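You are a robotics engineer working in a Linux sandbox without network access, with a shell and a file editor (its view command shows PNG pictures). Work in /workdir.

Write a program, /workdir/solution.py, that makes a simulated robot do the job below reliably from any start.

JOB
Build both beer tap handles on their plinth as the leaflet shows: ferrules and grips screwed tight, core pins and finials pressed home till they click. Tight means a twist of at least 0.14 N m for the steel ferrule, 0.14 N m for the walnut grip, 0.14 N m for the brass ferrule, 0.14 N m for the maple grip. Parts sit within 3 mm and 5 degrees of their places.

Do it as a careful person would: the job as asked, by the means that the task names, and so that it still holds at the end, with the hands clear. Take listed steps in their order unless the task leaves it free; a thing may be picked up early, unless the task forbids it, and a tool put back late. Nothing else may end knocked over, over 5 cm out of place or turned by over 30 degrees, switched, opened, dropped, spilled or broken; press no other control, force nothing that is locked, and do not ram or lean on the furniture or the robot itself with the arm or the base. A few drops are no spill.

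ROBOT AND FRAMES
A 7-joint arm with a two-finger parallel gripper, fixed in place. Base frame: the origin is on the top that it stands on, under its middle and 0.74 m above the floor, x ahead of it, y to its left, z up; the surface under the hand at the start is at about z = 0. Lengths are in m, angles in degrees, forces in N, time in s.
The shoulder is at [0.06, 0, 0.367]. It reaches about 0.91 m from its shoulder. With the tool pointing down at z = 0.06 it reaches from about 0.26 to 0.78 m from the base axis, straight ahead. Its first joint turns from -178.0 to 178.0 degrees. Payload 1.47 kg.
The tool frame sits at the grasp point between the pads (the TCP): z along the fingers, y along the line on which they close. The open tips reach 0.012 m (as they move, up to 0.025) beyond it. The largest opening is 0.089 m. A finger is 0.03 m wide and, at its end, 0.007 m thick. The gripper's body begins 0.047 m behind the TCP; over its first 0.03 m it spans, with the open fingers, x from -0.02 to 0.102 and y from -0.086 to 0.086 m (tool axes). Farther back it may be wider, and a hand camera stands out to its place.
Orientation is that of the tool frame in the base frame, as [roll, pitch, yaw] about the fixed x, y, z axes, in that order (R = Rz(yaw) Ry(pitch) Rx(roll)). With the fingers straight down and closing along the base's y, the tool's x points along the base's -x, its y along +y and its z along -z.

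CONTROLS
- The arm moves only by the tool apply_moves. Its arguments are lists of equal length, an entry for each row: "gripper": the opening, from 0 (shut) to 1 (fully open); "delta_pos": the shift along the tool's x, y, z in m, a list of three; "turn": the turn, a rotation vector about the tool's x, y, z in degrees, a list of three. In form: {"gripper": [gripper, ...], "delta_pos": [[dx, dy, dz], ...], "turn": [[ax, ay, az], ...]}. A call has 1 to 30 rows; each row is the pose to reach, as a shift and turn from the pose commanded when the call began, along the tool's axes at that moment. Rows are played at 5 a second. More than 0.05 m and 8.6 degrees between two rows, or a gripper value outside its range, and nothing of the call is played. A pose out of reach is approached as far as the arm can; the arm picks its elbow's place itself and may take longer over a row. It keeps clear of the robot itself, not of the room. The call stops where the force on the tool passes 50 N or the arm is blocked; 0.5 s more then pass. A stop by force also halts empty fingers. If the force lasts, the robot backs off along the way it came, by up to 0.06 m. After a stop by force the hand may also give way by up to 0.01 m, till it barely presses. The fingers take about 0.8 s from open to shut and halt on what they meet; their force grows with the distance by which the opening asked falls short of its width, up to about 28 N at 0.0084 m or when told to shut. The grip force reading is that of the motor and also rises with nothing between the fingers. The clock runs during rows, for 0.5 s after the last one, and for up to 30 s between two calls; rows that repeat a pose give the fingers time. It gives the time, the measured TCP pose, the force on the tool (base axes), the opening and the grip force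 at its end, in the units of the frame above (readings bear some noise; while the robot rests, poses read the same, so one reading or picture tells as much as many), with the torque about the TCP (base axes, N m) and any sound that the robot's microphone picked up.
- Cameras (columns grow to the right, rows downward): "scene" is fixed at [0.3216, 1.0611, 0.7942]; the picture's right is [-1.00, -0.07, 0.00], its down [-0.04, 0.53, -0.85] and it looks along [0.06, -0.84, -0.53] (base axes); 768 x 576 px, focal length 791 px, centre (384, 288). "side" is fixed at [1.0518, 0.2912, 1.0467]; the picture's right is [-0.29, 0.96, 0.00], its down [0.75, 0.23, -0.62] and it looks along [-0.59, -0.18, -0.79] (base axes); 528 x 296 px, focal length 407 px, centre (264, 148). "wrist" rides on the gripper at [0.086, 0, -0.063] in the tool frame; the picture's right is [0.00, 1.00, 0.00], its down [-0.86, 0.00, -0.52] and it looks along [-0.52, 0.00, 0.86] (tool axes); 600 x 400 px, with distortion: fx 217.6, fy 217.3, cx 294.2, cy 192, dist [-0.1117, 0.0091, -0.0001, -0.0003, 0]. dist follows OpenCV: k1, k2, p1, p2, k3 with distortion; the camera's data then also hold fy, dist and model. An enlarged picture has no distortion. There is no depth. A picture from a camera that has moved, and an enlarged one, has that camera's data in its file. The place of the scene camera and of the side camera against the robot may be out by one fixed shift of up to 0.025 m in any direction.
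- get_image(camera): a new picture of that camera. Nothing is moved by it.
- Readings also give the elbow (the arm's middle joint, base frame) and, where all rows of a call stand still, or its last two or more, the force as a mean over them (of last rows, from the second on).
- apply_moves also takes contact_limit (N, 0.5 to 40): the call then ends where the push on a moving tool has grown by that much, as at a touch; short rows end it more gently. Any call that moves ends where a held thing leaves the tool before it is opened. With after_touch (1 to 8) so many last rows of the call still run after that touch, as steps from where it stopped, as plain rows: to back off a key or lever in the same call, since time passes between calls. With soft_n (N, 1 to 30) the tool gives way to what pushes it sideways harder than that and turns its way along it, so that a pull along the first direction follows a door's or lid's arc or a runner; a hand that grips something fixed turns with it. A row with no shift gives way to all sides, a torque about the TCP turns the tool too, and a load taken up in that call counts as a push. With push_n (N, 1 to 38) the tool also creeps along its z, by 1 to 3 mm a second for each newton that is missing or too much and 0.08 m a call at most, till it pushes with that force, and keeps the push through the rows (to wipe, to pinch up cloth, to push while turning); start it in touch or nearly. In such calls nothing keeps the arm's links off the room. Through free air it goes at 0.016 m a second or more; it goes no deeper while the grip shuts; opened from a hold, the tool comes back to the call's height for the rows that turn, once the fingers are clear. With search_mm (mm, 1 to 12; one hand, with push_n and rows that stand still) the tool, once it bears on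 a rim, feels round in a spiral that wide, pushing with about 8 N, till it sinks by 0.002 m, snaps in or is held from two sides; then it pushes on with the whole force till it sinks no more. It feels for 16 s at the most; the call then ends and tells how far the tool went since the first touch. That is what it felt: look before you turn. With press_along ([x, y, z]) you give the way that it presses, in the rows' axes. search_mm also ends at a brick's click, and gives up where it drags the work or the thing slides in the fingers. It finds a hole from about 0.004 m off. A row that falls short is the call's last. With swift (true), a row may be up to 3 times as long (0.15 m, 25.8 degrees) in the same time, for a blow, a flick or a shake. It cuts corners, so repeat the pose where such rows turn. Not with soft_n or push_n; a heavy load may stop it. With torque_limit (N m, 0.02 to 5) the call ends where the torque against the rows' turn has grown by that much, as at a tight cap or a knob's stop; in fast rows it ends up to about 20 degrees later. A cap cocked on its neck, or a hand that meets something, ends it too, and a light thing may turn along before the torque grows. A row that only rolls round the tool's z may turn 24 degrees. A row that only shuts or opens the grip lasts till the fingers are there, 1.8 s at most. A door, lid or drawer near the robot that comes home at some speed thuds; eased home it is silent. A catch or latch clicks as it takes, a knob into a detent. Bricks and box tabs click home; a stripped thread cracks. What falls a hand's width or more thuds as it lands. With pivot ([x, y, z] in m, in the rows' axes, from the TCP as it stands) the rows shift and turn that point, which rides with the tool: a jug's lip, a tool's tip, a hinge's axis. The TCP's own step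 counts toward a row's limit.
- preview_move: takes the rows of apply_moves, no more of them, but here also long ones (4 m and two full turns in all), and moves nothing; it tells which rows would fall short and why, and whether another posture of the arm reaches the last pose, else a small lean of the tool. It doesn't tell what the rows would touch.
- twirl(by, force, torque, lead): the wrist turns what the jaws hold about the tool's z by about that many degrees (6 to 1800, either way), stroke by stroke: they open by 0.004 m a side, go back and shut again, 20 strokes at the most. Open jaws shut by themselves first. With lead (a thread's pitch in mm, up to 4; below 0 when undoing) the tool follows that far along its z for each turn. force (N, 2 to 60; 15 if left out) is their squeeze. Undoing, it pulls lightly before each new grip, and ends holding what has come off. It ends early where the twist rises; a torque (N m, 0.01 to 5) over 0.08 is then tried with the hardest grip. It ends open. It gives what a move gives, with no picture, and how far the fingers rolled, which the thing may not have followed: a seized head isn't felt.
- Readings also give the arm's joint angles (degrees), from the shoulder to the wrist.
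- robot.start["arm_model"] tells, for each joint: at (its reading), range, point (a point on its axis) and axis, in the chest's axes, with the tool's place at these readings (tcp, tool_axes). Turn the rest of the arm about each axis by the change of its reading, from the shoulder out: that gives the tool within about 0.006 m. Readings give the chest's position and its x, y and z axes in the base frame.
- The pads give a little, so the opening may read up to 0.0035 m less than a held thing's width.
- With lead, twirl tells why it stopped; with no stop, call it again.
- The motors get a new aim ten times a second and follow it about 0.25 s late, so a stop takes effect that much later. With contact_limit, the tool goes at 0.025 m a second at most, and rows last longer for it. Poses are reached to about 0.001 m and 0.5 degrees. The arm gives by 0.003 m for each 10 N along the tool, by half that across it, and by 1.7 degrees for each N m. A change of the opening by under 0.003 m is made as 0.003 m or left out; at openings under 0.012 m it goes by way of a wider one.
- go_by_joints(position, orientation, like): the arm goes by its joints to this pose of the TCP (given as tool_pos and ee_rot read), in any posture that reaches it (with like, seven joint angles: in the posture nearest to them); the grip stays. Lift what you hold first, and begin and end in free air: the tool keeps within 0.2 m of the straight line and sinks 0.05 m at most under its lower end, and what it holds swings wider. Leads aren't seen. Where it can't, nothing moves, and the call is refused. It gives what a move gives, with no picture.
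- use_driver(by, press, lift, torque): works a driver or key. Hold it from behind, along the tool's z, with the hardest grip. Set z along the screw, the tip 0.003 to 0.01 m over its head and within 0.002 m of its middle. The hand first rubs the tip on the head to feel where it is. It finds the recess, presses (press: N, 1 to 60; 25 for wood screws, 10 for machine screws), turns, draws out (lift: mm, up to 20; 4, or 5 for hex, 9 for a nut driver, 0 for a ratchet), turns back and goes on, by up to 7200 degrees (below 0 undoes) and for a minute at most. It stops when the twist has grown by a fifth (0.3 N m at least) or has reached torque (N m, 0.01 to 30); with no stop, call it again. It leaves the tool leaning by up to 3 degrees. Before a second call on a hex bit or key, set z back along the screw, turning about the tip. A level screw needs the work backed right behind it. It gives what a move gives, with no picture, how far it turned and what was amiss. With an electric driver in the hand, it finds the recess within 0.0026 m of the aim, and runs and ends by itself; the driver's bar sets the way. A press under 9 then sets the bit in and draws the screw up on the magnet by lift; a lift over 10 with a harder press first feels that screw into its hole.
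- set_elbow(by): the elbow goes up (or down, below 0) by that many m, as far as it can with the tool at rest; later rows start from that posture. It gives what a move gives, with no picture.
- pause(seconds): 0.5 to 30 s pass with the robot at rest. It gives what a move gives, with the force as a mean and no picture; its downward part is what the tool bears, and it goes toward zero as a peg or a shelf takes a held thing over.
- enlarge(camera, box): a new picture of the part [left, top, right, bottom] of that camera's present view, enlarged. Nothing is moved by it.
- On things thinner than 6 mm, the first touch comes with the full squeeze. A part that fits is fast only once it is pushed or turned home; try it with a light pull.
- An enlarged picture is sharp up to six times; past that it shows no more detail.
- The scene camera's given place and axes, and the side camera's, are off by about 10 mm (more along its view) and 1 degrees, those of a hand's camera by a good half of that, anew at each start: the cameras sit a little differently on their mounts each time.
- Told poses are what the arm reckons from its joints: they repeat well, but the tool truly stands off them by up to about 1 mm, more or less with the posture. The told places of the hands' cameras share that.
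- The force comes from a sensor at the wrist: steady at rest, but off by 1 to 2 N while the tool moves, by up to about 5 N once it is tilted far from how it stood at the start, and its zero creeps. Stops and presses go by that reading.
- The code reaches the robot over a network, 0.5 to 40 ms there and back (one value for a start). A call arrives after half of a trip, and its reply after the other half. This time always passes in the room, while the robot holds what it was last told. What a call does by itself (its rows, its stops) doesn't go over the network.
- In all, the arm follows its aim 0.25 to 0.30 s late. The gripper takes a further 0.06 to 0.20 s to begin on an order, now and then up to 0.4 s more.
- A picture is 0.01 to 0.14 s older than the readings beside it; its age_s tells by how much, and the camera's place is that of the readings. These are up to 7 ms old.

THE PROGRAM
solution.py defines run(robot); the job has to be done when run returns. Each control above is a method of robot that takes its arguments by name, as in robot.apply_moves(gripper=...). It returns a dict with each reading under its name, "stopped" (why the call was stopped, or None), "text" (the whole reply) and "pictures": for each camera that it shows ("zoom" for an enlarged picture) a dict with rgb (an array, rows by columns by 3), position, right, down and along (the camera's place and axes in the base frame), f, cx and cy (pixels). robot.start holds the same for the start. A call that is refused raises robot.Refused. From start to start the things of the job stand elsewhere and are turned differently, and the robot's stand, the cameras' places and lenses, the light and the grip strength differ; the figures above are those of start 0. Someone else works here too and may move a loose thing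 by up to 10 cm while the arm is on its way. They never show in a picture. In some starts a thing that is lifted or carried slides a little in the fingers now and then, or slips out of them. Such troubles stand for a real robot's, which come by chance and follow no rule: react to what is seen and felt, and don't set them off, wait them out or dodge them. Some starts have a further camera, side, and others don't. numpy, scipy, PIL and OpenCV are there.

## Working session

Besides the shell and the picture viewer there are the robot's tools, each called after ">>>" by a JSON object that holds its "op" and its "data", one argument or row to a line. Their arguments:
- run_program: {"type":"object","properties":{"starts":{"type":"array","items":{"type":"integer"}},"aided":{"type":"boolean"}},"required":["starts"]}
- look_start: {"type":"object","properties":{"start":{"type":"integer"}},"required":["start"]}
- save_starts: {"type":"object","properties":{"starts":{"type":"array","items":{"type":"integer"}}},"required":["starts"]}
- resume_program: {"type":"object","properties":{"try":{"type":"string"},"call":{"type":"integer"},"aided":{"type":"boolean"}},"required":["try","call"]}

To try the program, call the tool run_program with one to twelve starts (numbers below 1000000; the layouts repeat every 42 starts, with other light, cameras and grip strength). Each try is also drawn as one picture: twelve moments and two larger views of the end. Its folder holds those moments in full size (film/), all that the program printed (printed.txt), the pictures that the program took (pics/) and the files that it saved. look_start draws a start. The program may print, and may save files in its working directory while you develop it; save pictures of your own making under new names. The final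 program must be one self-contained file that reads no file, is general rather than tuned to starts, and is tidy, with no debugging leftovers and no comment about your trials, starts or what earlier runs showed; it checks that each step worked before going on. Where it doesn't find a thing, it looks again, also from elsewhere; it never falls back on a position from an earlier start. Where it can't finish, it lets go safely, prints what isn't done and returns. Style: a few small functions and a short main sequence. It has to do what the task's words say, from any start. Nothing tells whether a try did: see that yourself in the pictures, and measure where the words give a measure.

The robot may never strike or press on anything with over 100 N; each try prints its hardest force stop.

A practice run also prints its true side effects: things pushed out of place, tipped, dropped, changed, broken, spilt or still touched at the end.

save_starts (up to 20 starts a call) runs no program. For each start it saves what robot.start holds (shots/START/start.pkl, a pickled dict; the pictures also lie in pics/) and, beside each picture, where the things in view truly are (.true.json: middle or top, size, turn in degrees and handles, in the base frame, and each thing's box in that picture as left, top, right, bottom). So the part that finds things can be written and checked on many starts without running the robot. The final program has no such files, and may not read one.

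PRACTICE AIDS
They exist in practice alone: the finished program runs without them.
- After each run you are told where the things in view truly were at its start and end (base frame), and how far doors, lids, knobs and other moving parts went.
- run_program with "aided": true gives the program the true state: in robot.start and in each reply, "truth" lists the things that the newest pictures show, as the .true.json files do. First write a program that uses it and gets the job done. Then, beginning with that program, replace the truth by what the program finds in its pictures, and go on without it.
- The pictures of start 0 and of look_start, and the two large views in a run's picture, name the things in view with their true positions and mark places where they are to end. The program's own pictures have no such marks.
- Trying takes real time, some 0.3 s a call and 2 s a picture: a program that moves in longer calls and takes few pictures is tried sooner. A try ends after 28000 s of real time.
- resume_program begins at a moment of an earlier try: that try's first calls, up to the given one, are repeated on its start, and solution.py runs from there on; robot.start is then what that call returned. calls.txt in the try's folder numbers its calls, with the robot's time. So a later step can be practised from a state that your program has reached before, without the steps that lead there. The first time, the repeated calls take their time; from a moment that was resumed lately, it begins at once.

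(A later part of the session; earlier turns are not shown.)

```bash
cd /workdir && cat src/i_parts.py src/j_stock.py
```

```text
# ---------------------------------------------------------------- finding the parts

TUMBLING, STANDING = np.eye(6), np.eye(6)[3:]


def axes_round(tilts, step):
    """Rotations whose z has one of these tilts, about step degrees apart."""
    return np.array([frame_along(turn(Z, bearing) @ turn(Y, tilt) @ Z) for tilt in tilts
                     for bearing in np.linspace(0, 360, max(1, round(360 / step * np.sin(np.radians(tilt)))), False)])


def top_heights(job, points):
    """How high the bench, a rack or the plinth is at each point."""
    heights = np.zeros(len(points))
    for name, top in (("steel rack", 0.0135), ("brass rack", 0.0135), ("plinth", 0.022)):
        heights[job.things[name].covers(points * [1, 1, 0] + 0.01 * Z)] = top
    return heights


def resting_places(job, point, reach, step):
    """Places within reach of a point, at all heights at which a part may rest or lean there."""
    flat = grid(span(reach, step), span(reach, step), [0]) + point * [1, 1, 0]
    tops = top_heights(job, point + grid(span(reach + 0.025, 0.01), span(reach + 0.025, 0.01), [0]))
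    return np.concatenate([flat + z * Z for z in np.linspace(tops.min(), tops.max(), round(np.ptp(tops) / 0.007) + 1)])


def measured(thing, views):
    """The part fitted near its pose; a search in fine steps gets the fit off gleams and shadows."""
    fit([thing], views, [3, 3, 2, 2])
    places = thing.place - thing.shape.rest(thing.rotation) * Z + grid(*[span(0.004, 0.001)] * 2, span(0.003, 0.0015))
    thing.place = best_poses(thing.shape, views, [thing.rotation], places, 0.7 * MM)[0][1]
    fit([thing], views, [2, 2, 1.5, 1.5, 1, 1])
    return thing


def laid_flat(job, pin, views):
    """A pin that looks nearly level is taken to lie flat."""
    place = np.r_[pin.place[:2], top_heights(job, pin.place[None]) + PIN.radius]
    flat = Thing(pin.name, PIN, place, turn(Z, heading(pin.axis)) @ turn(Y, 90), ON_BENCH)
    fit([flat], views, [2, 2, 1.5, 1.5, 1, 1])
    return flat if abs(place[2] - pin.place[2]) < 0.006 else pin


def pose_from(job, name, views, point, reach, fineness=1):
    """The likeliest pose of a part that rests within reach of the point, in any attitude; upright if in doubt."""
    shape, step = PARTS[name].shape, 0.002 / fineness
    tilts = np.arange(0, 91 if shape.two_faced else 181, 22.5 / fineness)
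    rotations, places = axes_round(tilts, min(15, 0.7 / shape.length) / fineness), resting_places(job, point, reach, step)
    scores = search(shape, views, rotations, places, 0.65 * step, 50 * fineness)
    poses = [(places[j] + shape.rest(rotation) * Z, rotation) for j, rotation in zip(scores.argmax(1), rotations)]
    upright, best, things = measured(Thing(name, shape, *poses[0], STANDING), views), scores.max(1), []
    while len(things) < 6 and best.max() > 0.7 * scores.max():
        i = best.argmax()
        best[angle(rotations[:, :, 2], rotations[i, :, 2]) < 21] = -1
        things.append(measured(Thing(name, shape, *poses[i], TUMBLING), views))
    other = max(things + [upright], key=lambda thing: thing.evidence)
    if shape is PIN and abs(other.axis[2]) < 0.09:
        return laid_flat(job, other, views)
    return other if other.evidence > upright.evidence + 8 + 0.1 * abs(upright.evidence) else upright


def colour_misfit(name, tones):
    """How unlike the part these tones (lightness against the surroundings, and colour) are; 1 is about normal."""
    colour = np.array(PARTS[name].colour)
    return np.sum(((tones - colour) / np.r_[0.35, 0.06 + 0.12 * norm(colour[1:]) * np.ones(2)]) ** 2, axis=-1)


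def tones_round(view, point, radius):
    return view.read(view.tones, view.project(point) + level(np.arange(0, 360, 20))[:, :2] * radius / view.pixel_size(point))


def end_contrast(view, pin):
    """How much the tones change across the less distinct end of the pin."""
    tones = np.array([tones_round(view, pin.at(along * Z), 0.003) for along in (-0.057, -0.042, 0.042, 0.057)])
    return norm(tones[1::2] - tones[::2], axis=2).mean(1).min()


def merit(job, thing, views):
    """How well both outline and colour fit.

    A standing pin has its foot hidden and mirrors the wood in all but its top. Any straight edge is like a lying pin,
    except that it has no ends.
    """
    spot, allowance, tones = thing.place, 0, []
    if thing.shape is PIN and angle(thing.axis, Z) < 10:
        spot, allowance = spot + 0.047 * Z, 0.15
    elif thing.shape is PIN:
        allowance = min(np.median([end_contrast(view, thing) for view in views]), 0.25) - 0.18
    for view in views:
        inner, outer = (np.median(tones_round(view, spot, radius), axis=0)
                        for radius in (min(0.008, thing.shape.radius / 2 + 0.001), 0.03))
        tones.append(inner - job.grey - [outer[0], 0, 0])
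    return thing.score + allowance - 0.03 * colour_misfit(thing.name, np.median(tones, axis=0))


def at_leaflet(job, points):
    """Which points are over the leaflet's foot or the lip along its front."""
    foot = job.things["leaflet foot"]
    return foot.covers(points * [1, 1, 0] + foot.rotation @ [0, 0.003, MM])


def open_ground(job, points):
    """Which points are on the bench and not taken up by the studs, the leaflet, the robot or a known part."""
    flat = points * [1, 1, 0]
    x, y, _ = ((flat - job.things["plinth"].place) @ job.things["plinth"].rotation).T
    free = (np.hypot(abs(x) - STUD_OFFSET, y) > 0.022) & (norm(flat, axis=1) > 0.11) & ~at_leaflet(job, points)
    for thing in (job.things[name] for name in PARTS if name in job.things):
        ends = thing.at(np.outer([-1, 1], Z) * max(thing.shape.length / 2 - 0.012, 0))
        free &= segment_distance(flat, *ends * [1, 1, 0]) > thing.shape.radius + 0.006
    return free


def median_of_seen(values):
    """The median over the first axis, of those values that are not nan."""
    middle = np.maximum(np.isfinite(values).sum(0, keepdims=True) - 1, 0) // 2
    return np.nan_to_num(np.take_along_axis(np.sort(values, axis=0), middle, axis=0)[0])


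class Survey:
    """Maps of the bench: its tones, and how surely something small stands at each point.

    A thing has edges that run all ways, and unlike a shadow it hides a different piece of the top from each view.
    Places with more detail than at the first survey count more, since something has come to lie there.
    """

    def __init__(self, job, views):
        steps = span(0.7, 0.004) - 0.18, span(0.36, 0.004) - 0.05
        self.job, self.views, self.sheet = job, views, [len(row) for row in steps]
        self.points = job.things["plinth"].at(grid(*steps, [0]))
        self.points[:, 2] = top_heights(job, self.points)
        seen = np.array([self.sample(view) for view in views])
        looks, count = median_of_seen(seen), np.isfinite(seen[..., 4]).sum(0)
        parallax = np.nansum(abs(seen[..., 4] - looks[:, 4]), axis=0) / (count + 0.5)
        self.tones, self.blob = looks[:, :3], looks[:, 3] * np.minimum(self.smooth(parallax) / 0.04, 1) ** 2
        detail = self.smooth(np.nansum(abs(seen[..., 4]), axis=0) / (count + 0.5))
        job.first_detail = detail if job.first_detail is None else job.first_detail
        self.blob *= 1 + np.clip((detail - 1.3 * job.first_detail) / 0.015, 0, 3)

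    def smooth(self, values):
        return ndimage.gaussian_filter(values.reshape(self.sheet), 1.5).ravel()

    def sample(self, view):
        """For each point: three tones and the curved edges just above it, and the fine detail right at it."""
        size = view.eye[2] / view.f
        fine, middling, coarse = (functools.partial(cv2.GaussianBlur, ksize=(0, 0), sigmaX=width / size)
                                  for width in (0.002, 0.008, 0.025))
        clear = view.crests * norm(view.crests, axis=2, keepdims=True)
        curved = (middling(norm(clear, axis=2)) - norm(middling(clear), axis=2)) * np.float32(MM / size)
        tones, light = fine(view.tones), view.tones[..., 0]
        detail = view.read(tones[..., 0] - middling(light), view.project(self.points))
        tones[..., 0] -= coarse(light)
        pixels = view.project(self.points + 0.016 * Z)
        values = np.column_stack([view.read(np.dstack([tones, curved]), pixels), detail])
        return np.where(view.shows(pixels, 8)[:, None], values, np.float32("nan"))

    def spots(self, name, count=10):
        """Places where the part may be, the likeliest first."""
        shape, found = PARTS[name].shape, []
        tilts = (0,) if shape is BALL else (0, 90) if shape in (GRIP, PIN) else (0, 45, 90)
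        values = self.blob * open_ground(self.job, self.points)
        values *= self.smooth(np.exp(-colour_misfit(name, self.tones - self.job.grey) / 4))
        highest = values.max()
        while len(found) < count and values.max() > 0.1 * highest:
            peak, height = self.points[values.argmax()], values.max() / highest
            values[norm(self.points - peak, axis=1) < 0.025] = 0
            views = [view for view in self.views if view.shows(view.project(peak), 20)]
            views = sorted(views, key=lambda view: angle(view.eye - peak, Z))[:5]
            places = resting_places(self.job, peak, max(0.009, shape.length / 2 - 0.006), 0.003)
            scores = search(shape, views, axes_round(tilts, min(30, 1 / shape.length)), places, 2 * MM, 40).max(0)
            found.append((scores.max() + 0.1 * np.log(height), places[scores.argmax()] + 0.015 * Z))
        return [spot for _, spot in sorted(found, key=lambda pair: -pair[0])]


SEARCH_ORDER = ("steel pin", "brass pin", "red collar", "blue collar", "hop cone", "barrel", "walnut grip", "brass finial",
                "brass ferrule", "maple grip", "black collar", "white collar", "steel finial", "steel ferrule")
SURE, LIKELY = 0.4, 0.27


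def inspect(job, name, spot):
    """Look closely at a spot; returns the part, or the missing one of like colour, that fits best there."""
    views = look(job, spot, 0.04 + PARTS[name].shape.length / 2, 3)
    names = [other for other in PARTS if other not in job.things and colour_misfit(other, PARTS[name].colour) < 6]
    things = [pose_from(job, other, views, spot, 0.016) for other in names]
    for thing in things:
        taken = any(job.things[other].covers(thing.place) for other in PARTS if other in job.things)
        thing.merit = 0 if taken or at_leaflet(job, thing.place) else merit(job, thing, views)
    return max(things, key=lambda thing: thing.merit)


def turned_ball(job, ball):
    """Which way the ball's foot points shows only from low down."""
    return pose_from(job, ball.name, look(job, ball.place, 0.03, 5, 0.25, 38), ball.place, 0.004, 2)


def find_among(job, name, spots, enough):
    """Inspect spots till the part is surely found; failing that, settle for the best fit if it is good enough."""
    doubtful = []
    for spot in spots:
        with contextlib.suppress(Trouble):
            thing = inspect(job, name, spot)
            if thing.merit > SURE:
                job.things[thing.name] = thing
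            elif thing.name == name and thing.merit > enough:
                doubtful.append(thing)
        if name in job.things:
            return
    if doubtful:
        job.things[name] = max(doubtful, key=lambda thing: thing.merit)


def take_stock(job, spread, lean):
    """Survey the bench, and find every part whose place is not known."""
    views = survey_views(job, spread, lean)
    find_fixtures(job, views)
    survey = Survey(job, views)
    job.grey = np.median(survey.tones[survey.blob > 0], axis=0) * [0, 1, 1]
    for name in SEARCH_ORDER:
        if name not in job.things and PARTS[name].shape is PIN:
            racks = sorted(("steel", "brass"), key=lambda handle: handle != PARTS[name].handle)
            find_among(job, name, [job.things[rack + " rack"].at(PIN_HOLDER) for rack in racks], LIKELY)
        if name not in job.things:
            find_among(job, name, survey.spots(name)[:6], LIKELY)


def check_stock(job):
    """Look at the loose parts again: one that fell may have pushed another aside and lie in its place."""
    for name in [name for name in PARTS if name in job.things and name not in job.mounted]:
        find_among(job, name, [job.things.pop(name).place], LIKELY)


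def find(job, name):
    """Make sure that the part's place is known: look where it was left, then all over, then from elsewhere."""
    if name not in job.things and name in job.left_at:
        find_among(job, name, [job.left_at.pop(name)], LIKELY + 0.05)
    if name not in job.things:
        take_stock(job, 1, 20)
    if name not in job.things:
        check_stock(job)
        take_stock(job, 1.3, 30)
    if name not in job.things:
        raise Trouble("it was not found")
    return job.things[name]
```

```bash
cd /workdir && cat src/k_grasp.py src/l_build.py
```

```text
# ---------------------------------------------------------------- taking a part and setting it down

SPARE, HOVER, LIFT = 0.016, 0.045, 0.03
Hold = collections.namedtuple("Hold", "held opening width fits")


def pitch_of(held):
    """The tilt of the hand at which the held thing is upright."""
    return np.degrees(np.arctan2(held.axis[0], -held.axis[2]))


def setting_down(held, width):
    """Cost, tilt of the hand and height of the TCP with which to let go of a part: upright if possible, else lying."""
    shape, tilts = held.shape, np.arange(-25, 66, 2.5)
    rotations, boxes = down(0, tilts), hand_boxes(width + SPARE, width)
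    leans = angle(rotations @ held.axis, Z)
    leans = np.minimum(leans, 180 - leans) if shape.two_faced else leans
    touching = shape.rest(rotations @ held.rotation) - rotations[:, 2] @ held.place
    lowest = 0.002 - np.min(rotations[:, 2] @ box_corners(boxes).T - np.repeat(boxes[:, 6], 8), axis=1)
    toppled = 4 + abs(leans - (100 if shape is BALL else 90)) / 15
    costs = np.where(leans < shape.lean, (leans / (shape.lean + 1)) ** 2, toppled) + (tilts / 100) ** 2
    costs += np.maximum(lowest - touching, 0) / 0.003
    best = costs.argmin()
    return costs[best], tilts[best], max(touching[best], lowest[best])


@functools.cache
def holds(name, upright):
    """For each attitude of the part in the hand, the ways to hold it so, with their costs."""
    shape, found = PARTS[name].shape, []
    grips = [(down(0, pitch).T, 2 * shape.radius, shape.waist, pitch) for pitch in np.arange(-180, 180, 7.5)]
    grips.append((down(0, 90).T, 2 * shape.radius, 0, 90) if shape is PIN else (turn(X, 90), shape.length, 0, 90))
    for attitude, width, waist, pitch in grips:
        fits = -15 <= pitch < 90 if shape is PIN else upright and -15 <= pitch <= 30
        ways = []
        for aside, deep in grid(span(0.008, 0.004), [0.013, 0.009, 0.006, 0.003, 0, -0.002]):
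            place = np.array([aside, 0, tip_reach(width) - deep]) - waist * attitude[:, 2]
            held = Thing(name, shape, place, attitude)
            if -0.033 < held.at(shape.point)[:, 2].min() < tip_reach(width) - 0.0045:
                cost = abs(pitch) / 30 if fits else 1 + setting_down(held, width)[0]
                cost += 50 * abs(aside) + 0.008 / (deep + 0.003) - 0.3
                ways += [(cost + 30 * (SPARE - spare), Hold(held, width + spare, width, fits)) for spare in (SPARE, 0.008)]
        found.append((attitude, ways))
    return found


def awkwardness(place, rotation):
    lean, roll = lean_and_roll(place, rotation)
    return (norm(lean) / 90) ** 2 + 0.7 * (roll / 180) ** 2 + 3 * rotation[2, 1] ** 2


def grasp_frames(thing):
    """Frames of the part to plan in: with either end up if both will do, and as if upright if it only leans."""
    tilt = angle(thing.axis, Z)
    frame = turn(Z, heading(thing.axis)) @ turn(Y, tilt)
    for frame in [frame, frame @ turn(X, 180)][:1 + (thing.shape.two_faced and thing.shape is not PIN)]:
        tilt = angle(frame[:, 2], Z)
        yield frame, tilt < 8, 0
        if 8 <= tilt < 35:
            yield np.eye(3), False, 2


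def grasps(job, thing):
    """Routes to grip the part and lift it, the best first."""
    room, routes = job.room(thing.name), []
    for (frame, upright, doubt), spin in itertools.product(grasp_frames(thing), turn(Z, np.arange(0, 360, 12))):
        for attitude, ways in holds(thing.name, upright):
            rotation = frame @ spin @ attitude.T
            if rotation[2, 2] < -0.42 and rotation[2, 0] > -0.6 and abs(rotation[2, 1]) < 0.65:
                extra, path = doubt + awkwardness(thing.place, rotation), (-HOVER * rotation[:, 2], 0, LIFT * Z)
                for cost, hold in ways:
                    place = thing.place - rotation @ hold.held.place
                    routes.append(Route(cost + extra, [(place + shift, rotation) for shift in path], hold))
    return by_cost(routes, lambda route: crowding(room, route.poses, hand_boxes(*route.choice[1:3]), 0.007)
                   + sum(alike(route.poses[1], pose) for pose in job.missed))


def still_there(job, thing):
    """Whether a picture from where the hand is shows the part as it was measured."""
    seen = Thing(thing.name, thing.shape, thing.place, thing.rotation, STANDING[:2])
    fit([seen], [job.arm.picture(thing.place, 0.02 + thing.shape.length / 2)], [3, 3, 2, 2, 1.5, 1.5, 1])
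    return seen.score > 0.25 and norm(seen.place - thing.place) < 0.003


def close_on(job, pose, hold):
    """Feel down to the pose, shut the fingers and check that they have the part."""
    arm, start = job.arm, job.arm.pose
    arm.grip(hold.opening)
    arm.move(*pose, step=0.003, contact_limit=4)
    if norm(arm.place - pose[0]) < 0.004:
        arm.grip(0)
    if arm.opening > 0 or not -0.005 < arm.width - hold.width < 0.003:
        arm.grip(hold.opening)
        arm.move(*start, step=0.02)
        raise Trouble("the fingers did not get it")
    job.held = copy.copy(hold.held)
    job.held.place = job.held.place + (pose[0] - arm.place) @ arm.rotation * [1, 0, 1]


def drags(job, thing):
    """Routes for shut fingertips to come down on the part and draw it toward open ground, the best first."""
    room, shape, routes = job.room(thing.name), thing.shape, []
    around = room.points[room.points[:, 2] > thing.place[2] - shape.rest(thing.rotation) + 0.004]
    ends = thing.at(np.outer([-1, 1], Z) * max(shape.length / 2 - shape.radius, 0))
    top = thing.place + shape.rest(-thing.rotation) * Z
    for way in level(np.arange(0, 360, 20)):
        clear = [min(segment_distance(around, *ends + far * way).min(), room.wall_gap(ends + far * way))
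                 for far in (0.007, 0.015, 0.03, 0.045)]
        cost = -200 * min(clear) - 50 * np.mean(clear) + 10 * abs(polar(top + 0.045 * way)[1] - 0.45)
        for roll, tilt, side in grid(span(150, 30), (-20, 0, 20, 40), (-20, 0, 20)):
            rotation = down(polar(top)[0] + roll, tilt) @ turn(X, side)
            poses = [(top - tip_reach(0) * rotation[:, 2] + shift, rotation) for shift in (0.03 * Z, 0, 0.045 * way)]
            routes.append(Route(cost + 3 * awkwardness(top, rotation), poses))
    return by_cost(routes, lambda route: crowding(room, route.poses, hand_boxes(0, 0), 0.005))


def drag(job, thing):
    """Draw a part out from where the fingers cannot get round it."""
    arm = job.arm
    arm.grip(0)
    _, (above, (start, rotation), (end, _)), _ = enter(job, drags(job, thing))
    job.left_at[thing.name] = job.things.pop(thing.name).place + 0.7 * (end - start)
    arm.move(start - 0.004 * Z, step=0.002, contact_limit=3)
    arm.move(arm.place + end - start, step=0.003, push_n=5, press_along=(-Z @ rotation).tolist())
    arm.move(arm.place + 0.04 * Z, step=0.01)


def take(job, name):
    """Pick the part up; returns whether it is held so that it can be fitted."""
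    arm, doubted = job.arm, []
    for _ in range(4):
        thing = find(job, name)
        if thing.shape is BALL:
            thing = job.things[name] = turned_ball(job, thing)
        if thing.shape is PIN and (job.foot_at - thing.place) @ thing.axis > 0:
            thing.rotation = thing.rotation @ turn(X, 180)
        arm.opening = 2 * thing.shape.radius + SPARE
        try:
            _, (hover, grasp, lifted), hold = enter(job, grasps(job, thing))
        except Trouble:
            drag(job, thing)
            continue
        job.left_at[name] = job.things.pop(name).place
        if still_there(job, thing) or any(norm(thing.place - place) < 0.003 for place in doubted):
            job.missed.append(grasp)
            close_on(job, grasp, hold)
            job.missed.clear()
            arm.follow(line(arm.pose, lifted, 0.01) + line(lifted, (hover[0] + LIFT * Z, hover[1]), 0.025))
            return hold.fits
        doubted.append(thing.place)
    raise Trouble("it could not be picked up")


def let_go(job):
    """Open the fingers and lift them clear; note where the part and its foot are to be expected if it is loose."""
    arm, held = job.arm, job.held
    if held is not None:
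        job.left_at[held.name] = np.minimum(arm.place + arm.rotation @ held.place, [9, 9, 0.025])
        job.foot_at = (arm.came_from + arm.rotation @ held.at(-held.shape.length / 2 * Z)) * [1, 1, 0]
    job.held = None
    arm.grip(min(arm.width + SPARE, OPEN))
    arm.move(arm.place + 0.06 * Z, step=0.02)


def free_spots(job, room):
    """Places on the bare bench with their costs: best in easy reach, far from things and walls."""
    spots = job.things["plinth"].at(grid(span(0.45, 0.03), np.arange(-0.27, 0.22, 0.03), [0]))
    radii = norm((spots - SHOULDER)[:, :2], axis=1)
    clear = cKDTree(room.points[:, :2]).query(spots[:, :2])[0]
    walls = np.array([room.wall_gap(spot[None]) for spot in spots])
    costs = 3 * abs(radii - 0.45) - 10 * np.minimum(clear, 0.13) - 10 * np.minimum(walls, 0.28)
    costs += 2.5 * norm(spots - job.arm.place, axis=1) + job.chance.uniform(0, 0.3, len(spots))
    good = (radii > 0.3) & (radii < 0.62) & (clear > 0.055)
    return zip(spots[good], costs[good])


def set_down(job):
    """Put the held part on a free spot, upright if the grip allows."""
    arm, room, held, routes = job.arm, job.room(), job.held, []
    _, tilt, height = setting_down(held, arm.width)
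    boxes = hand_boxes(arm.width + SPARE, arm.width)
    for (spot, cost), roll in itertools.product(free_spots(job, room), span(120, 30)):
        rotation = down(polar(spot)[0] + roll, tilt)
        place = spot - rotation @ held.place * [1, 1, 0] + height * Z
        cost += ((abs(roll) - abs(tilt)) / 120) ** 2 - (rotation @ held.axis) @ level(polar(spot)[0])
        routes.append(Route(cost, [(place + 0.035 * Z, rotation), (place, rotation)]))
    route = enter(job, by_cost(routes, lambda route: crowding(room, route.poses, boxes, 0.02)))
    arm.move(route.poses[1][0] - MM * Z, step=0.002, contact_limit=3)
    let_go(job)


# ---------------------------------------------------------------- fitting a part to its handle

TWIST = 0.22


def on_axis(job, part, foot):
    """Where the part's middle is when its foot is at this height on the handle."""
    return job.studs[part.handle] + (foot + part.shape.length / 2) * Z


def below(job, part):
    return [PARTS[name] for name in job.mounted if PARTS[name].handle == part.handle]


def handle_top(job, part):
    return max([STUD_TOP] + [other.home + other.shape.length for other in below(job, part)])


def holding_at(job, part, held, foot, yaw):
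    """The tool pose that has the held part upright on the handle's axis, its foot at this height."""
    rotation = down(yaw, pitch_of(held))
    return on_axis(job, part, foot) - rotation @ held.place, rotation


def foot_of(arm, held):
    return (arm.place + arm.rotation @ held.place)[2] - held.shape.length / 2


def enter_handle(job, part, held, feet):
    """Go to the first of these heights over the handle, turned so that there is room at all of them; returns the yaw."""
    room = job.room(part.name, "plinth", *(other.name for other in below(job, part)))
    boxes, bearing = hand_boxes(2 * part.shape.radius + SPARE, 2 * part.shape.radius), polar(job.studs[part.handle])[0]
    routes = [Route((roll / 150) ** 2, [holding_at(job, part, held, foot, bearing + roll) for foot in feet], bearing + roll)
              for roll in span(165, 15)]
    return enter(job, by_cost(routes, lambda route: crowding(room, route.poses, boxes, 0.02))).choice


def hover_height(job, part):
    """A height for the part's foot that clears the handle even if the part has slid in the fingers."""
    return handle_top(job, part) + 0.016 + part.shape.length / 3


def goes_on(job, part, yaw):
    """Lower the part onto the handle's top, feeling round for the fit; returns whether it went on."""
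    arm, top = job.arm, handle_top(job, part)
    arm.move(*holding_at(job, part, job.held, top - 0.007, yaw), step=0.0015, contact_limit=3)
    if -0.004 < foot_of(arm, job.held) - top < 0.005:
        arm.follow([arm.pose] * 2, push_n=4, search_mm=5, press_along=(-Z @ arm.rotation).tolist())
    return foot_of(arm, job.held) < top - 0.003


def touch_off(job, part, yaw):
    """Feel how far the part has slid in the fingers, by setting it on the handle's top a little to the side."""
    arm, held, top = job.arm, job.held, handle_top(job, part)
    above, rotation = holding_at(job, part, held, hover_height(job, part), yaw)
    aside = 0.008 * rotation[:, 1]
    arm.follow(line(arm.pose, (above, rotation), 0.005) + [(above + aside, rotation)] * 2)
    arm.move(holding_at(job, part, held, top - 0.006, yaw)[0] + aside, rotation, step=0.0013, contact_limit=3)
    held.place = held.place + (top - foot_of(arm, held)) * Z @ rotation
    arm.follow([(arm.place + 0.008 * Z, rotation)] * 2 + [holding_at(job, part, held, top + 0.008, yaw)])


def seat(job, part):
    """Thread the held part onto the stud or pin, or into the bore, and lower it as far as it slides."""
    arm, top = job.arm, handle_top(job, part)
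    rests = part.home + part.travel
    lowest = max(rests, top - 0.042 - job.held.place[2] - part.shape.length / 2)
    yaw = enter_handle(job, part, job.held, [hover_height(job, part), lowest])
    if not goes_on(job, part, yaw):
        touch_off(job, part, yaw)
        if not goes_on(job, part, yaw):
            raise Trouble("it does not go on")
    job.things[part.name] = Thing(part.name, part.shape, on_axis(job, part, rests), np.eye(3))
    arm.move(*holding_at(job, part, job.held, foot_of(arm, job.held), yaw))
    arm.move(*holding_at(job, part, job.held, lowest, yaw), step=0.002 if lowest > top - 0.02 else 0.004, contact_limit=4)


def regrip(job, part, foot):
    """Grip the part that is on the handle, with the fingers round the handle's axis."""
    shape = part.shape
    width, deep = 2 * shape.radius, min(0.013, shape.waist + shape.length / 2 - 0.004)
    held = Thing(part.name, shape, (tip_reach(width) - deep + shape.waist) * Z, down(0).T)
    job.arm.opening = width + SPARE
    yaw = enter_handle(job, part, held, [max(foot + HOVER, handle_top(job, part) + 0.01), foot])
    close_on(job, holding_at(job, part, held, foot, yaw), Hold(held, width + SPARE, width, True))


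def screw(job, part):
    """Turn the gripped part till the twist is well over what counts as tight."""
    arm = job.arm
    job.held = None
    for _ in range(4):
        stopped = arm.call("twirl", by=1800, force=15, torque=TWIST, lead=1.5)["stopped"]
        arm.opening = arm.width
        if stopped:
            break
    if "twist" not in str(stopped):
        raise Trouble("it does not come tight")


def push_down(job, part, held):
    """Push the part down in small steps, each put back on the handle's axis, till it clicks; then ease off."""
    arm, push = job.arm, 0
    yaw, idle = heading(arm.rotation[:, 1]) + 90, arm.state["force"][2]

    def step(rise):
        return arm.move(*holding_at(job, part, held, foot_of(arm, held) + rise, yaw))["force"][2] - idle

    for _ in range(20):
        if not arm.clicks and push < 30 and foot_of(arm, held) > part.home - 0.004:
            push = step(-1.2 * MM)
    for _ in range(8):
        if push > 1.5:
            push = step(min(0.3 * push, 2) * MM)
    step(0)


def press(job, part):
    """Push the part home as it is gripped; if it slides in the fingers, push on its top with them shut."""
    arm = job.arm
    push_down(job, part, job.held)
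    if not arm.clicks:
        let_go(job)
        arm.grip(0)
        under = Thing(part.name, part.shape, (tip_reach(0) + part.shape.length / 2) * Z, down(0).T)
        yaw = enter_handle(job, part, under, [part.home + part.travel + 0.02, part.home])
        arm.move(*holding_at(job, part, under, part.home, yaw), step=0.002, contact_limit=3)
        push_down(job, part, under)
    if not arm.clicks:
        raise Trouble("it did not click")


def seen_on_handle(job, part, lean):
    """The part as pictures show it on the handle, or None."""
    home, shape = on_axis(job, part, part.home), PIN_TIP if part.shape is PIN else part.shape
    views = look(job, home, 0.03 + part.shape.length / 2, 3, home[2] + 0.25, lean)
    rises = np.arange(-0.002, handle_top(job, part) - part.home + 0.003, 0.0015)
    places = home - shape.rest(np.eye(3)) * Z + grid(span(0.0045, 0.0015), span(0.0045, 0.0015), rises)
    rotation, place = best_poses(shape, views, [np.eye(3)], places, MM)[0]
    thing = measured(Thing(part.name, shape, place, rotation, STANDING), views)
    thing.shape = part.shape
    thing.merit = merit(job, thing, views)
    return thing if thing.merit > 0.35 else None


def fetch(job, part):
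    """End with the part in the hand, its foot pointing away from it; a lying part is stood up first."""
    for _ in range(6):
        if take(job, part.name):
            return
        set_down(job)
    raise Trouble("it does not stand up")


def fasten(job, part):
    if part.fixing == "screw":
        screw(job, part)
    elif part.fixing == "press":
        press(job, part)
    job.fastened.add(part.name)


def free_hand(job, part):
    """After trouble: set down a part that is still carried, and let go of one that is on the handle."""
    if job.held is not None and job.arm.width > 0.003 and not job.arm.slipped and part.name not in job.things:
        with contextlib.suppress(Trouble):
            return set_down(job)
        with contextlib.suppress(Trouble):
            job.arm.move(job.arm.place * [1, 1, 0], step=0.004, contact_limit=3)
    let_go(job)


def put_on(job, part):
    """Bring the part from the bench onto its handle; it ends gripped so that it can be fastened."""
    job.fastened.discard(part.name)
    fetch(job, part)
    job.arm.clicks = 0
    seat(job, part)
    if part.fixing == "screw" or part.fixing and abs(pitch_of(job.held)) > 31:
        let_go(job)
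        regrip(job, part, part.home + part.travel)


def mount(job, part):
    """Put the part on its handle, and go on till pictures show it in its place."""
    seen = None
    for tolerance in [0.003] + [0.004] * 7:
        try:
            if seen:
                regrip(job, part, seen.place[2] - part.shape.length / 2)
            else:
                put_on(job, part)
            fasten(job, part)
            let_go(job)
        except Trouble as trouble:
            print(f"{part.name}: {trouble}; trying again")
            free_hand(job, part)
        expected = part.name in job.things and norm((job.things[part.name].place - job.studs[part.handle])[:2]) < 0.01
        seen = seen_on_handle(job, part, 35) or expected and seen_on_handle(job, part, 22)
        if seen:
            job.things[part.name] = seen
            if part.name in job.fastened and norm(seen.place - on_axis(job, part, part.home)) < tolerance:
                return job.mounted.append(part.name)
        elif expected:
            del job.things[part.name]
    raise Trouble(f"the {part.name} could not be fitted")


def grasp_cost(job, thing):
    return next(grasps(job, thing), Route(np.inf, None)).cost


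def bring_out(job, part):
    for _ in range(3):
        try:
            take(job, part.name)
            set_down(job)
            return find(job, part.name)
        except Trouble:
            free_hand(job, part)


def make_room(job):
    """Move those parts into the open that the growing handles would shut in before their turn comes."""
    built = {}
    for name, part in PARTS.items():
        thing, later = job.things.get(name), copy.copy(job)
        later.things = job.things | built
        built[name] = Thing(name, part.shape, on_axis(job, part, part.home), np.eye(3))
        if thing and name not in job.mounted and (cost := grasp_cost(later, thing)) > 3 and cost > grasp_cost(job, thing) + 2:
            bring_out(job, part)


def run(robot):
    job = Job(robot)
    try:
        overview, views = find_plinth(job)
        find_fixtures(job, overview + views)
        calibrate(job, views)
        tell_studs(job, views)
        take_stock(job, 1, 20)
        for part in PARTS.values():
            if part.name == "walnut grip":
                make_room(job)
            mount(job, part)
        print("Both tap handles are built.")
    except (Trouble, robot.Refused) as trouble:
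        print(f"Stopped: {trouble}. Not done:", ", ".join(name for name in PARTS if name not in job.mounted))
    with contextlib.suppress(Trouble):
        job.arm.move(*raised(job.arm.pose, 0.35))
```

```bash
cd /workdir && cat dev/trace.py dev/mk.py dev/ed.py dev/ev.py dev/lib.py; ls runs | tail -30
```

```text
# ---- dev only: log calls and pictures
import pickle, time, os, sys, traceback
_LOG=open('log.txt','w'); _EV=open('events.txt','w'); _TRUTH={}; _N=[0]; _T0=time.process_time(); _JOB=[None]; _CLK=[0]
_TN={'steel pin':'steel core pin','brass pin':'brass core pin','barrel':'wooden barrel','hop cone':'wooden hop cone'}
np.set_printoptions(precision=4,suppress=True,linewidth=200)
def say(*a): print(*a,file=_LOG,flush=True)
def ev(*a): say('##',*a); print(_N[0],*a,file=_EV,flush=True)
def _stack():
    f,o=sys._getframe(2),[]
    while f:
        if f.f_code.co_name in _NAMES: o.append(f.f_code.co_name)
        f=f.f_back
    return o
_NAMES={'find_plinth','calibrate','survey_views','inspect','still_there','look_in_hand','seen_on_handle','close_on','take','set_down','seat','screw','press','let_go','regrip','look','turned_ball','final_check','drag','touch_off','make_room'}
class Spy:
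    def __init__(s,r): s.r=r; s.start=r.start; s.Refused=r.Refused; s.note(r.start); s.last=r.start
    def note(s,r):
        for t in r.get('truth') or []: _TRUTH[t['name']]=t
    def __getattr__(s,c):
        def f(**k):
            _N[0]+=1; st=_stack(); tag='/'.join(x for x in st[::-1] if x!='look' or c!='enlarge')
            try: r=getattr(s.r,c)(**k)
            except s.Refused as e: (say if c=='go_by_joints' else ev)(_N[0],tag,c,'REFUSED',np.round(k.get('like',[])).astype(int).tolist(),str(e)[:150]); raise
            s.note(r)
            extra=[l for l in r['text'].split('\n') if l.split(':')[0] not in("joints allow a turn about the tool's z of",'stops so far','mean force','clock','tool_pos','ee_rot','force','ft_torque','grip_width','grasp_force','joint angles','elbow','chest position','chest axes') and not l.startswith('truth')]
            extra=' ; '.join(extra).replace('the force on the tool changed by as much as was asked','contact').split('; the commanded')[0][:300]
            if c=='enlarge':
                j=_JOB[0]; pic=r['pictures']['zoom']
                rec=dict(tag=tag,n=_N[0],pic=dict(pic,rgb=cv2.imencode('.png',pic['rgb'])[1]),state={a:b for a,b in s.last.items() if a in('tool_pos','ee_rot','grip_width')},truth=r.get('truth'),mount=j.arm.mount.copy(),things={n:(t.place,t.rotation) for n,t in j.things.items()},held=j.held and (j.held.name,j.held.place,j.held.rotation),mounted=list(j.mounted),grey=j.grey,studs=j.studs)
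                with open('pics.pkl','ab') as fh: pickle.dump(rec,fh)
                say(_N[0],'enlarge',tag)
            elif c=='preview_move':
                if r.get('would fall short'): say(_N[0],tag,'PREVIEW',r['would fall short'][:200])
            else:
                s.last=r; _CLK[0]=r['clock']
                say(_N[0],tag,c.replace('apply_moves','mv%d'%len(k.get('gripper',[]))),{a:b for a,b in k.items() if a not in('gripper','delta_pos','turn','press_along','position','like','orientation')} or '',np.round(k['like']).astype(int).tolist() if 'like' in k else '','t',r['clock'],r['tool_pos'],r['ee_rot'],'F',r['force'],'Tz',r['ft_torque'][2],'q',np.round(r['joint angles']).astype(int).tolist(),'w',r['grip_width'],'|',extra)
                if 'passed its limit' in extra or 'blocked' in extra or 'thud' in extra or 'crack' in extra or 'left' in extra or 'leant' in extra or 'search_mm' in k or ('short' in extra and 'look' not in st): ev('  !',tag,c,'search' if 'search_mm' in k else '',extra[:170])
            return r
        return f
def _err(t):
    u=_TRUTH.get(_TN.get(t.name,t.name))
    return f"{t.name} at {np.round(t.place*1000,1)} tilt {angle(t.axis,Z):.0f} sc {t.score:.2f} m {getattr(t,'merit',0):.2f}"+(f" err {np.round((t.place-u['centre'])*1000,1)} tt {u['tilt']}" if u else '')
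def _wrap(name,show):
    g=globals()
    if name not in g: return
    f=g[name]
    def w(*a,**k):
        try: r=f(*a,**k)
        except Trouble as e: ev('TROUBLE in',name,e); raise
        s=show(r,*a,**k)
        if s: ev(s)
        return r
    g[name]=w
def _route(r,job,*a):
    if isinstance(r.choice,Hold):
        h=r.choice; p,R=r.poses[1]
        return f'grasp {h.held.name} cost {r.cost:.1f} fits {int(h.fits)} pitch {pitch_of(h.held):.0f} w {h.width*1000:.0f}+{(h.opening-h.width)*1000:.0f} tilt {np.degrees(np.arcsin(R[2,0])):.0f} side {np.degrees(np.arcsin(R[2,1])):.0f} roll {lean_and_roll(p,R)[1]:.0f} in hand {np.round(h.held.place*1000)}'
_wrap('inspect',lambda r,job,n,spot:f'inspect {n}: '+_err(r))
_wrap('enter',_route)
_wrap('still_there',lambda r,job,t:None if r else 'NOT still there '+t.name)
_wrap('close_on',lambda r,job,p,h:None)
_wrap('take_stock',lambda r,job,*a:f'stock taken t={_CLK[0]} missing {[n for n in PARTS if n not in job.things]}')
_wrap('tell_studs',lambda r,job,v:f'studs {job.studs} mount {job.arm.mount}')
_wrap('set_down',lambda r,job:f'set down {job.left_at and list(job.left_at.values())[-1]} tool {job.arm.state["ee_rot"]}')
_wrap('seat',lambda r,job,p:f'seated {p.name} foot {foot_of(job.arm,job.held)*1000:.1f}')
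_wrap('turned_ball',lambda r,job,b:f'ball axis {np.round(r.axis,2)} heading {heading(r.axis):.0f} '+_err(r)+f" yaw {_TRUTH.get(r.name,{}).get('yaw')}")
_wrap('screw',lambda r,job,p:f'screwed z {job.arm.place[2]*1000:.1f}')
_wrap('push_down',lambda r,job,p,h:f'pushed foot {foot_of(job.arm,h)*1000:.1f} clicks {job.arm.clicks}'+('' if job.arm.clicks else ' NOT'))
_wrap('press',lambda *a:None)
_wrap('touch_off',lambda r,job,p,y:f'TOUCH OFF (NOT on) {p.name} held now {np.round(job.held.place*1000,1)}')
_wrap('make_room',lambda r,job:f'room made t={_CLK[0]}')
def _pin(r,job,name):
    u=_TRUTH.get(_TN.get(name,name))
    if 'pin' in name and u and u['tilt']>45:
        ax=job.arm.rotation@job.held.axis; return f"MODE lying pin: planned top heading {heading(ax):.0f}"
_wrap('take',_pin)
_wrap('drag',lambda r,job,t:f'DRAGGED NOT graspable {_err(t)} to {job.left_at[t.name]}')
_wrap('seen_on_handle',lambda r,job,p,lean:'NOT seen on handle' if r is None else f'on handle off {np.round((r.place-on_axis(job,p,p.home))*1000,1)} '+_err(r))
_wrap('mount',lambda r,job,p:f'DONE {p.name} t={_CLK[0]}')
_Job=Job
def Job(robot): _JOB[0]=_Job(robot); return _JOB[0]
_run=run
def run(robot):
    _mode=_MODES.get(str(robot.start['tool_pos']))
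    if _mode: ev('MODE',_mode); exec('_'+_mode)
    try: _run(Spy(robot))
    except Exception: ev('CRASH',traceback.format_exc()); print('CRASH')
    import resource; ev('END mem',resource.getrusage(0).ru_maxrss//1000,'cpu',round(time.process_time()-_T0),'t',_CLK[0])

_MODES={}#MODES
def _ball():
    def m(job,part):
        if part.name!='steel finial': return
        rng=np.random.default_rng(1)
        for k in range(14):
            try:
                fits=take(job,part.name)
                sd=setting_down
                if fits:
                    t=rng.choice([35,50,65,65]); globals()['setting_down']=lambda h,w:(0,t,0.019); ev('tilting',t)
                try: set_down(job)
                finally: globals()['setting_down']=sd
            except Trouble as e: free_hand(job,part)
    globals()['mount']=m
def _drop(*names):
    eh=enter_handle; left=list(names)
    def e(job,part,held,feet):
        if job.held is not None and part.name in left:
            left.remove(part.name); a=job.arm; rng=np.random.default_rng(len(left)+_N[0])
            go_to(job,[raised((a.place+rng.uniform(.1,.7)*(job.studs[part.handle]-a.place)*[1,1,0],a.rotation),.17 if part.shape is not PIN else .23)])
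            ev('DROPPING',part.name,a.place); a.grip(a.width+.01); a.grip(0); raise Trouble('dropped on purpose')
        return eh(job,part,held,feet)
    globals()['enter_handle']=e
def _top():
    pd=push_down
    def p(job,part,held):
        if job.held is None: pd(job,part,held)
    globals()['push_down']=p
def _drags():
    def m(job,part):
        a=job.arm
        if part.name=='steel ferrule':
            for tgt in ([20,28,0,149,-72,-49,3],[-20,20,0,130,10,60,-20]):
                q=np.array([-2,-9,-46,154,132,-40,124.]); a.move(*raised(a.pose,.3))
                for w in (np.array([-70,-20,0,150,0,50,0.]),q): ev('MODE swing in',a.swing(tool_pose(w),w),a.joints)
                w=np.array(tgt,float); w[1]-=25; ev('MODE swing out',tool_pose(w)[0],a.swing(tool_pose(w),w),a.joints)
        if 'pin' in part.name: return
        try:
            t=find(job,part.name); drag(job,t); u=find(job,part.name); ev('DRAG result',part.name,np.round((u.place-t.place)*1000),'tilt',round(angle(u.axis,Z)),'axis',np.round(t.axis,2))
        except Trouble as e: ev('TROUBLE',e)
    globals()['mount']=m
import sys,glob,pickle,ast
modes={str(pickle.load(open(f'/workdir/shots/{a.split("=")[0]}/start.pkl','rb'))['tool_pos']):a.split('=',1)[1] for a in sys.argv[1:]}
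s=''.join(open(f).read() for f in sorted(glob.glob('/workdir/src/[a-z]_*.py')))+open('/workdir/dev/trace.py').read().replace('{}#MODES',repr(modes))
ast.parse(s); open('/workdir/solution.py','w').write(s); print(len(s.split('\n')),modes)
def sub(f,a,b):
    f='/workdir/src/'+f+'.py'; s=open(f).read(); assert s.count(a)==1,(f,a,s.count(a)); open(f,'w').write(s.replace(a,b))
def fn(f,name,new):
    "replace a top-level function"
    import re
    f='/workdir/src/'+f+'.py'; s=open(f).read()
    m=re.search(r'^(@[^\n]*\n)?def '+name+r'\(.*?(?=\n\n\n\S|\n\Z)',s,re.S|re.M); assert m,(f,name)
    open(f,'w').write(s[:m.start()]+new.strip('\n')+s[m.end():] if new.strip() else s[:m.start()]+s[m.end()+3:])
import sys,glob,re
"anomalies of a batch"
for f in sorted(glob.glob(f'/workdir/runs/{sys.argv[1]}_start*/events.txt'),key=lambda f:int(re.search(r'start(\d+)',f)[1])):
    if sys.argv[2:] and re.search(r'start(\d+)',f)[1] not in sys.argv[2:]: continue
    L=open(f).read().split('\n'); print('==',f.split('/')[-2],'done',sum(' DONE ' in l for l in L),'grasps',sum(' grasp ' in l for l in L),'searches',sum(' search ' in l for l in L),L[-2][:60]); k=0
    for l in L:
        l=re.sub(r'; hardest press[^;]*','',re.sub(r' +',' ',l))
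        m=re.search(r'on handle off \[(.*?)\].* m (\S+)',l)
        odd=m and (max(abs(float(x)) for x in m[1].split())>1.6 or float(m[2])<.5)
        m=re.search(r'inspect.* tilt (\d+) .* m (\S+) err \[(.*?)\] tt (\d+)',l)
        odd=odd or m and float(m[2])>.4 and (max(abs(float(x)) for x in m[3].split())>3.5 or min(abs(int(m[1])-int(m[4])),abs(180-int(m[1])-int(m[4])))>12) and 'finial:' not in l
        if odd or re.search(r'TROUBLE|NOT|CRASH|Error|MODE|DROP|! (?!seat apply_moves search)|missing \[.+\]|REFUSED|File ',l):
            k+=1
            if k<=int(__import__('os').environ.get('N',14)): print('  ',l[:175])
    if k>14: print('   ...',k)
import sys,glob,os; sys.path[:0]=['/workdir','/workdir/dev']
exec(compile(''.join(open(f).read() for f in sorted(glob.glob('/workdir/src/[a-z]_*.py'))),'/workdir/v/all.py','exec'))
open('/workdir/v/all.py','w').write(''.join(open(f).read() for f in sorted(glob.glob('/workdir/src/[a-z]_*.py'))))
from data import load,pics
from mont import mont
import pickle,time
np.set_printoptions(precision=4,suppress=True,linewidth=200)
def mkviews(L,mount,tags):
    V=[]
    for l in L:
        if l['tag'] in tags and 'dist' not in l['pic']:
            v=View(l['pic'],mount); v.rgb=l['pic']['rgb']; v.l=l; V.append(v)
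    return V
def draw(v,things,slip=np.zeros(2),s=2,crop=None,txt=''):
    im=cv2.resize(v.rgb[...,::-1],None,fx=s,fy=s,interpolation=cv2.INTER_CUBIC)
    for t in things:
        p,n,sil=v.outline(t.shape,t.rotation,t.place)
        for (x,y),q in zip((v.project(p)+slip*v.f+.5)*s-.5,sil):
            if abs(x)<1e4 and abs(y)<1e4: cv2.circle(im,(int(x*8),int(y*8)),8 if s>1.2 else 4,(0,255,0) if q else (255,0,255),-1,cv2.LINE_AA,3)
    if crop:
        c=(v.project(things[0].place)+.5)*s; h=crop/v.pixel_size(things[0].place)*s
        im=cv2.warpAffine(im,np.array([[200/h,0,200-c[0]*200/h],[0,200/h,200-c[1]*200/h]]),(400,400))
    cv2.putText(im,txt,(4,16),0,.55,(0,255,255),1,cv2.LINE_AA)
    return im
RUNS=['013_start5','015_start15','015_start27']+[f'016_start{i}' for i in (0,1,6,7,13,21,28,29)]
def state(run): return pickle.load(open(f'/workdir/runs/{run}/state.pkl','rb'))
SH={'steel ferrule':FERRULE,'brass ferrule':FERRULE,'walnut grip':GRIP,'maple grip':GRIP,'steel core pin':PIN,'brass core pin':PIN,'red collar':WIDE_COLLAR,'black collar':WIDE_COLLAR,'white collar':SLIM_COLLAR,'blue collar':SLIM_COLLAR,'wooden barrel':BARREL,'wooden hop cone':HOP_CONE,'steel finial':BALL,'brass finial':ACORN}

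TN={'steel pin':'steel core pin','brass pin':'brass core pin','barrel':'wooden barrel','hop cone':'wooden hop cone'}
tn=lambda n:TN.get(n,n)
class FakeJob(Job):
    def __init__(s,things):
        s.held=None; s.grey=np.zeros(3); s.built=[]
        sh={'stand':STAND,'plinth':PLINTH,'steel rack':RACK,'brass rack':RACK,'leaflet':LEAFLET,'leaflet foot':LEAFLET_FOOT}
        s.things={n:Thing(n,sh[n] if n in sh else PARTS[n].shape,*v) for n,v in things.items()}
023_start0
023_start13
023_start14
023_start15
023_start6
023_start7
023_start9
024_start0
024_start13
024_start14
024_start23
024_start27
024_start6
024_start9
025_start6
026_start14
026_start21
026_start23
026_start28
026_start30
026_start5
026_start6
027_start10
028_start10
028_start12
028_start17
028_start23
028_start30
028_start33
028_start35
```

```bash
cd /workdir && tail -n 25 runs/028_start10/events.txt | cut -c1-250; tail -n 30 runs/028_start10/log.txt | cut -c1-260; ls runs/028_start10; cp -r src src_old7
```

```text
146 grasp steel ferrule cost 3.1 fits 0 pitch 75 w 26+16 tilt -15 side 0 roll 149 in hand [ 0.  0. 18.]
161 set down [0.4975 0.2665 0.0202] tool [-179.8, -64.8, -28.7]
167 inspect steel ferrule: steel ferrule at [494.9 267.8  18.6] tilt 0 sc 0.65 m 0.64 err [-0.1 -0.2 -0.4] tt 0
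170 grasp steel ferrule cost 0.4 fits 1 pitch 0 w 26+16 tilt 0 side 0 roll 4 in hand [ 0.  0. 11.]
181 seated steel ferrule foot 29.5
191 screwed z 54.1
199 on handle off [-0.4  0.3  0.8] steel ferrule at [184.8 336.   43.2] tilt 0 sc 0.72 m 0.71 err [ 0.8 -0.   0.2] tt 0
199 DONE steel ferrule t=420.0
202 grasp brass ferrule cost 2.7 fits 0 pitch 75 w 26+16 tilt -15 side 0 roll 18 in hand [ 0.  0. 18.]
217 set down [0.4774 0.2468 0.0205] tool [179.4, -65.0, -29.1]
223 inspect brass ferrule: brass ferrule at [474.5 248.3  18.3] tilt 0 sc 0.75 m 0.73 err [ 0.5  0.3 -0.7] tt 0
226 grasp brass ferrule cost 0.4 fits 1 pitch 0 w 26+16 tilt 0 side 0 roll 5 in hand [ 0.  0. 11.]
237 seated brass ferrule foot 29.0
247 screwed z 53.9
255 on handle off [-0.4 -0.1  0.3] brass ferrule at [258.2 409.3  42.7] tilt 0 sc 0.76 m 0.75 err [ 0.2  0.3 -0.3] tt 0
255 DONE brass ferrule t=569.9
255 room made t=569.9
258 grasp walnut grip cost 7.0 fits 0 pitch -75 w 34+8 tilt 10 side -12 roll 75 in hand [22.  0. 23.]
263 TROUBLE in enter no way to get the hand there
263 TROUBLE in set_down no way to get the hand there
263 TROUBLE in enter no way to get the hand there
263 TROUBLE in set_down no way to get the hand there
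266 TROUBLE in seen_on_handle no place to look from
266 TROUBLE in mount no place to look from
267 END mem 356 cpu 248 t 667.3
248 let_go mv1   t 561.5 [0.2579, 0.4092, 0.0539] [179.9, -0.9, -57.9] F [-0.4, 0.0, -0.3] Tz -0.02 q [80, 31, -14, 130, 17, 22, 110] w 0.0552 | 
249 let_go mv4   t 562.9 [0.2577, 0.4097, 0.1137] [179.9, -0.9, -57.9] F [0.0, 0.0, -0.4] Tz -0.01 q [84, 21, -18, 131, 12, 30, 114] w 0.0552 | 
250 seen_on_handle/look go_by_joints  [63, 22, 0, 103, 0, 61, 0] t 565.9 [0.3047, 0.4798, 0.2371] [-179.9, 5.0, 63.1] F [0.2, -0.2, -0.6] Tz -0.02 q [60, 22, 3, 102, -1, 61, 1] w 0.0552 | 
251 enlarge seen_on_handle
252 seen_on_handle/look go_by_joints  [87, -21, 0, 167, 0, 17, 0] t 568.1 [0.0794, 0.3456, 0.2065] [179.9, -17.5, 86.9] F [0.2, -0.5, -0.4] Tz 0.04 q [84, -21, 3, 167, 3, 17, -2] w 0.0552 | 
253 enlarge seen_on_handle
254 seen_on_handle/look go_by_joints  [42, -28, 0, 165, 0, 34, 0] t 569.9 [0.29, 0.2068, 0.2179] [-180.0, -8.4, 42.1] F [-0.3, -0.1, 0.1] Tz 0.0 q [42, -28, 0, 165, 0, 34, 0] w 0.0552 | 
255 enlarge seen_on_handle
## on handle off [-0.4 -0.1  0.3] brass ferrule at [258.2 409.3  42.7] tilt 0 sc 0.76 m 0.75 err [ 0.2  0.3 -0.3] tt 0
## DONE brass ferrule t=569.9
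## room made t=569.9
256 take go_by_joints  [105, 24, 0, 119, -165, -50, 80] t 603.9 [-0.0799, 0.2873, 0.1698] [-168.0, -9.9, -167.8] F [-0.2, -0.1, 0.2] Tz -0.03 q [108, 24, -3, 119, -165, -50, 81] w 0.0552 | 
258 take mv3   t 605.1 [-0.0801, 0.2869, 0.0775] [-167.5, -10.0, -167.8] F [-0.1, 0.2, -0.3] Tz -0.02 q [110, 37, -6, 118, -158, -40, 73] w 0.0504 | 
## grasp walnut grip cost 7.0 fits 0 pitch -75 w 34+8 tilt 10 side -12 roll 75 in hand [22.  0. 23.]
259 enlarge take/still_there
260 take/close_on mv1   t 606.3 [-0.0794, 0.2866, 0.0773] [-167.6, -10.0, -167.9] F [-0.1, 0.3, -0.5] Tz -0.02 q [109, 37, -6, 118, -158, -40, 72] w 0.0424 | 
261 take/close_on mv15 {'contact_limit': 4}  t 609.8 [-0.0858, 0.2765, 0.034] [-167.9, -10.0, -168.1] F [-0.2, -0.2, 0.3] Tz -0.03 q [109, 42, -4, 118, -156, -34, 70] w 0.0424 | 
262 take/close_on mv1   t 610.8 [-0.0852, 0.2766, 0.0341] [-167.8, -10.0, -168.1] F [-0.2, -0.6, 0.6] Tz -0.02 q [109, 42, -4, 118, -156, -34, 70] w 0.0336 | 
263 take mv5   t 612.4 [-0.0798, 0.2869, 0.1072] [-167.9, -10.0, -168.0] F [-0.3, -0.5, -0.6] Tz -0.03 q [110, 32, -6, 119, -160, -43, 75] w 0.0336 | 
## TROUBLE in enter no way to get the hand there
## TROUBLE in set_down no way to get the hand there
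## TROUBLE in enter no way to get the hand there
## TROUBLE in set_down no way to get the hand there
264  mv20 {'contact_limit': 3}  t 647.0 [-0.0805, 0.2878, 0.0338] [-167.9, -10.0, -168.1] F [-1.0, 0.0, 0.8] Tz -0.01 q [109, 43, -6, 116, -154, -35, 68] w 0.0336 | stopped in row 20: contact
265 let_go mv1   t 648.2 [-0.0805, 0.2878, 0.0338] [-167.9, -10.0, -168.1] F [-0.6, -0.3, -0.1] Tz 0.0 q [109, 43, -6, 116, -154, -35, 68] w 0.0496 | 
266 let_go mv4   t 649.6 [-0.0799, 0.287, 0.0942] [-167.9, -10.1, -168.1] F [-0.3, -0.1, 0.1] Tz -0.02 q [109, 34, -6, 119, -159, -41, 74] w 0.0496 | 
## TROUBLE in seen_on_handle no place to look from
## TROUBLE in mount no place to look from
267  mv7   t 667.3 [-0.0799, 0.287, 0.3496] [-167.9, -10.0, -168.1] F [-0.6, 0.1, -0.3] Tz -0.01 q [115, 8, -9, 107, -168, -76, 89] w 0.0496 | 
## END mem 356 cpu 248 t 667.3
calls.txt
events.txt
film
film.png
log.txt
pics
pics.pkl
printed.txt
solution.py
```

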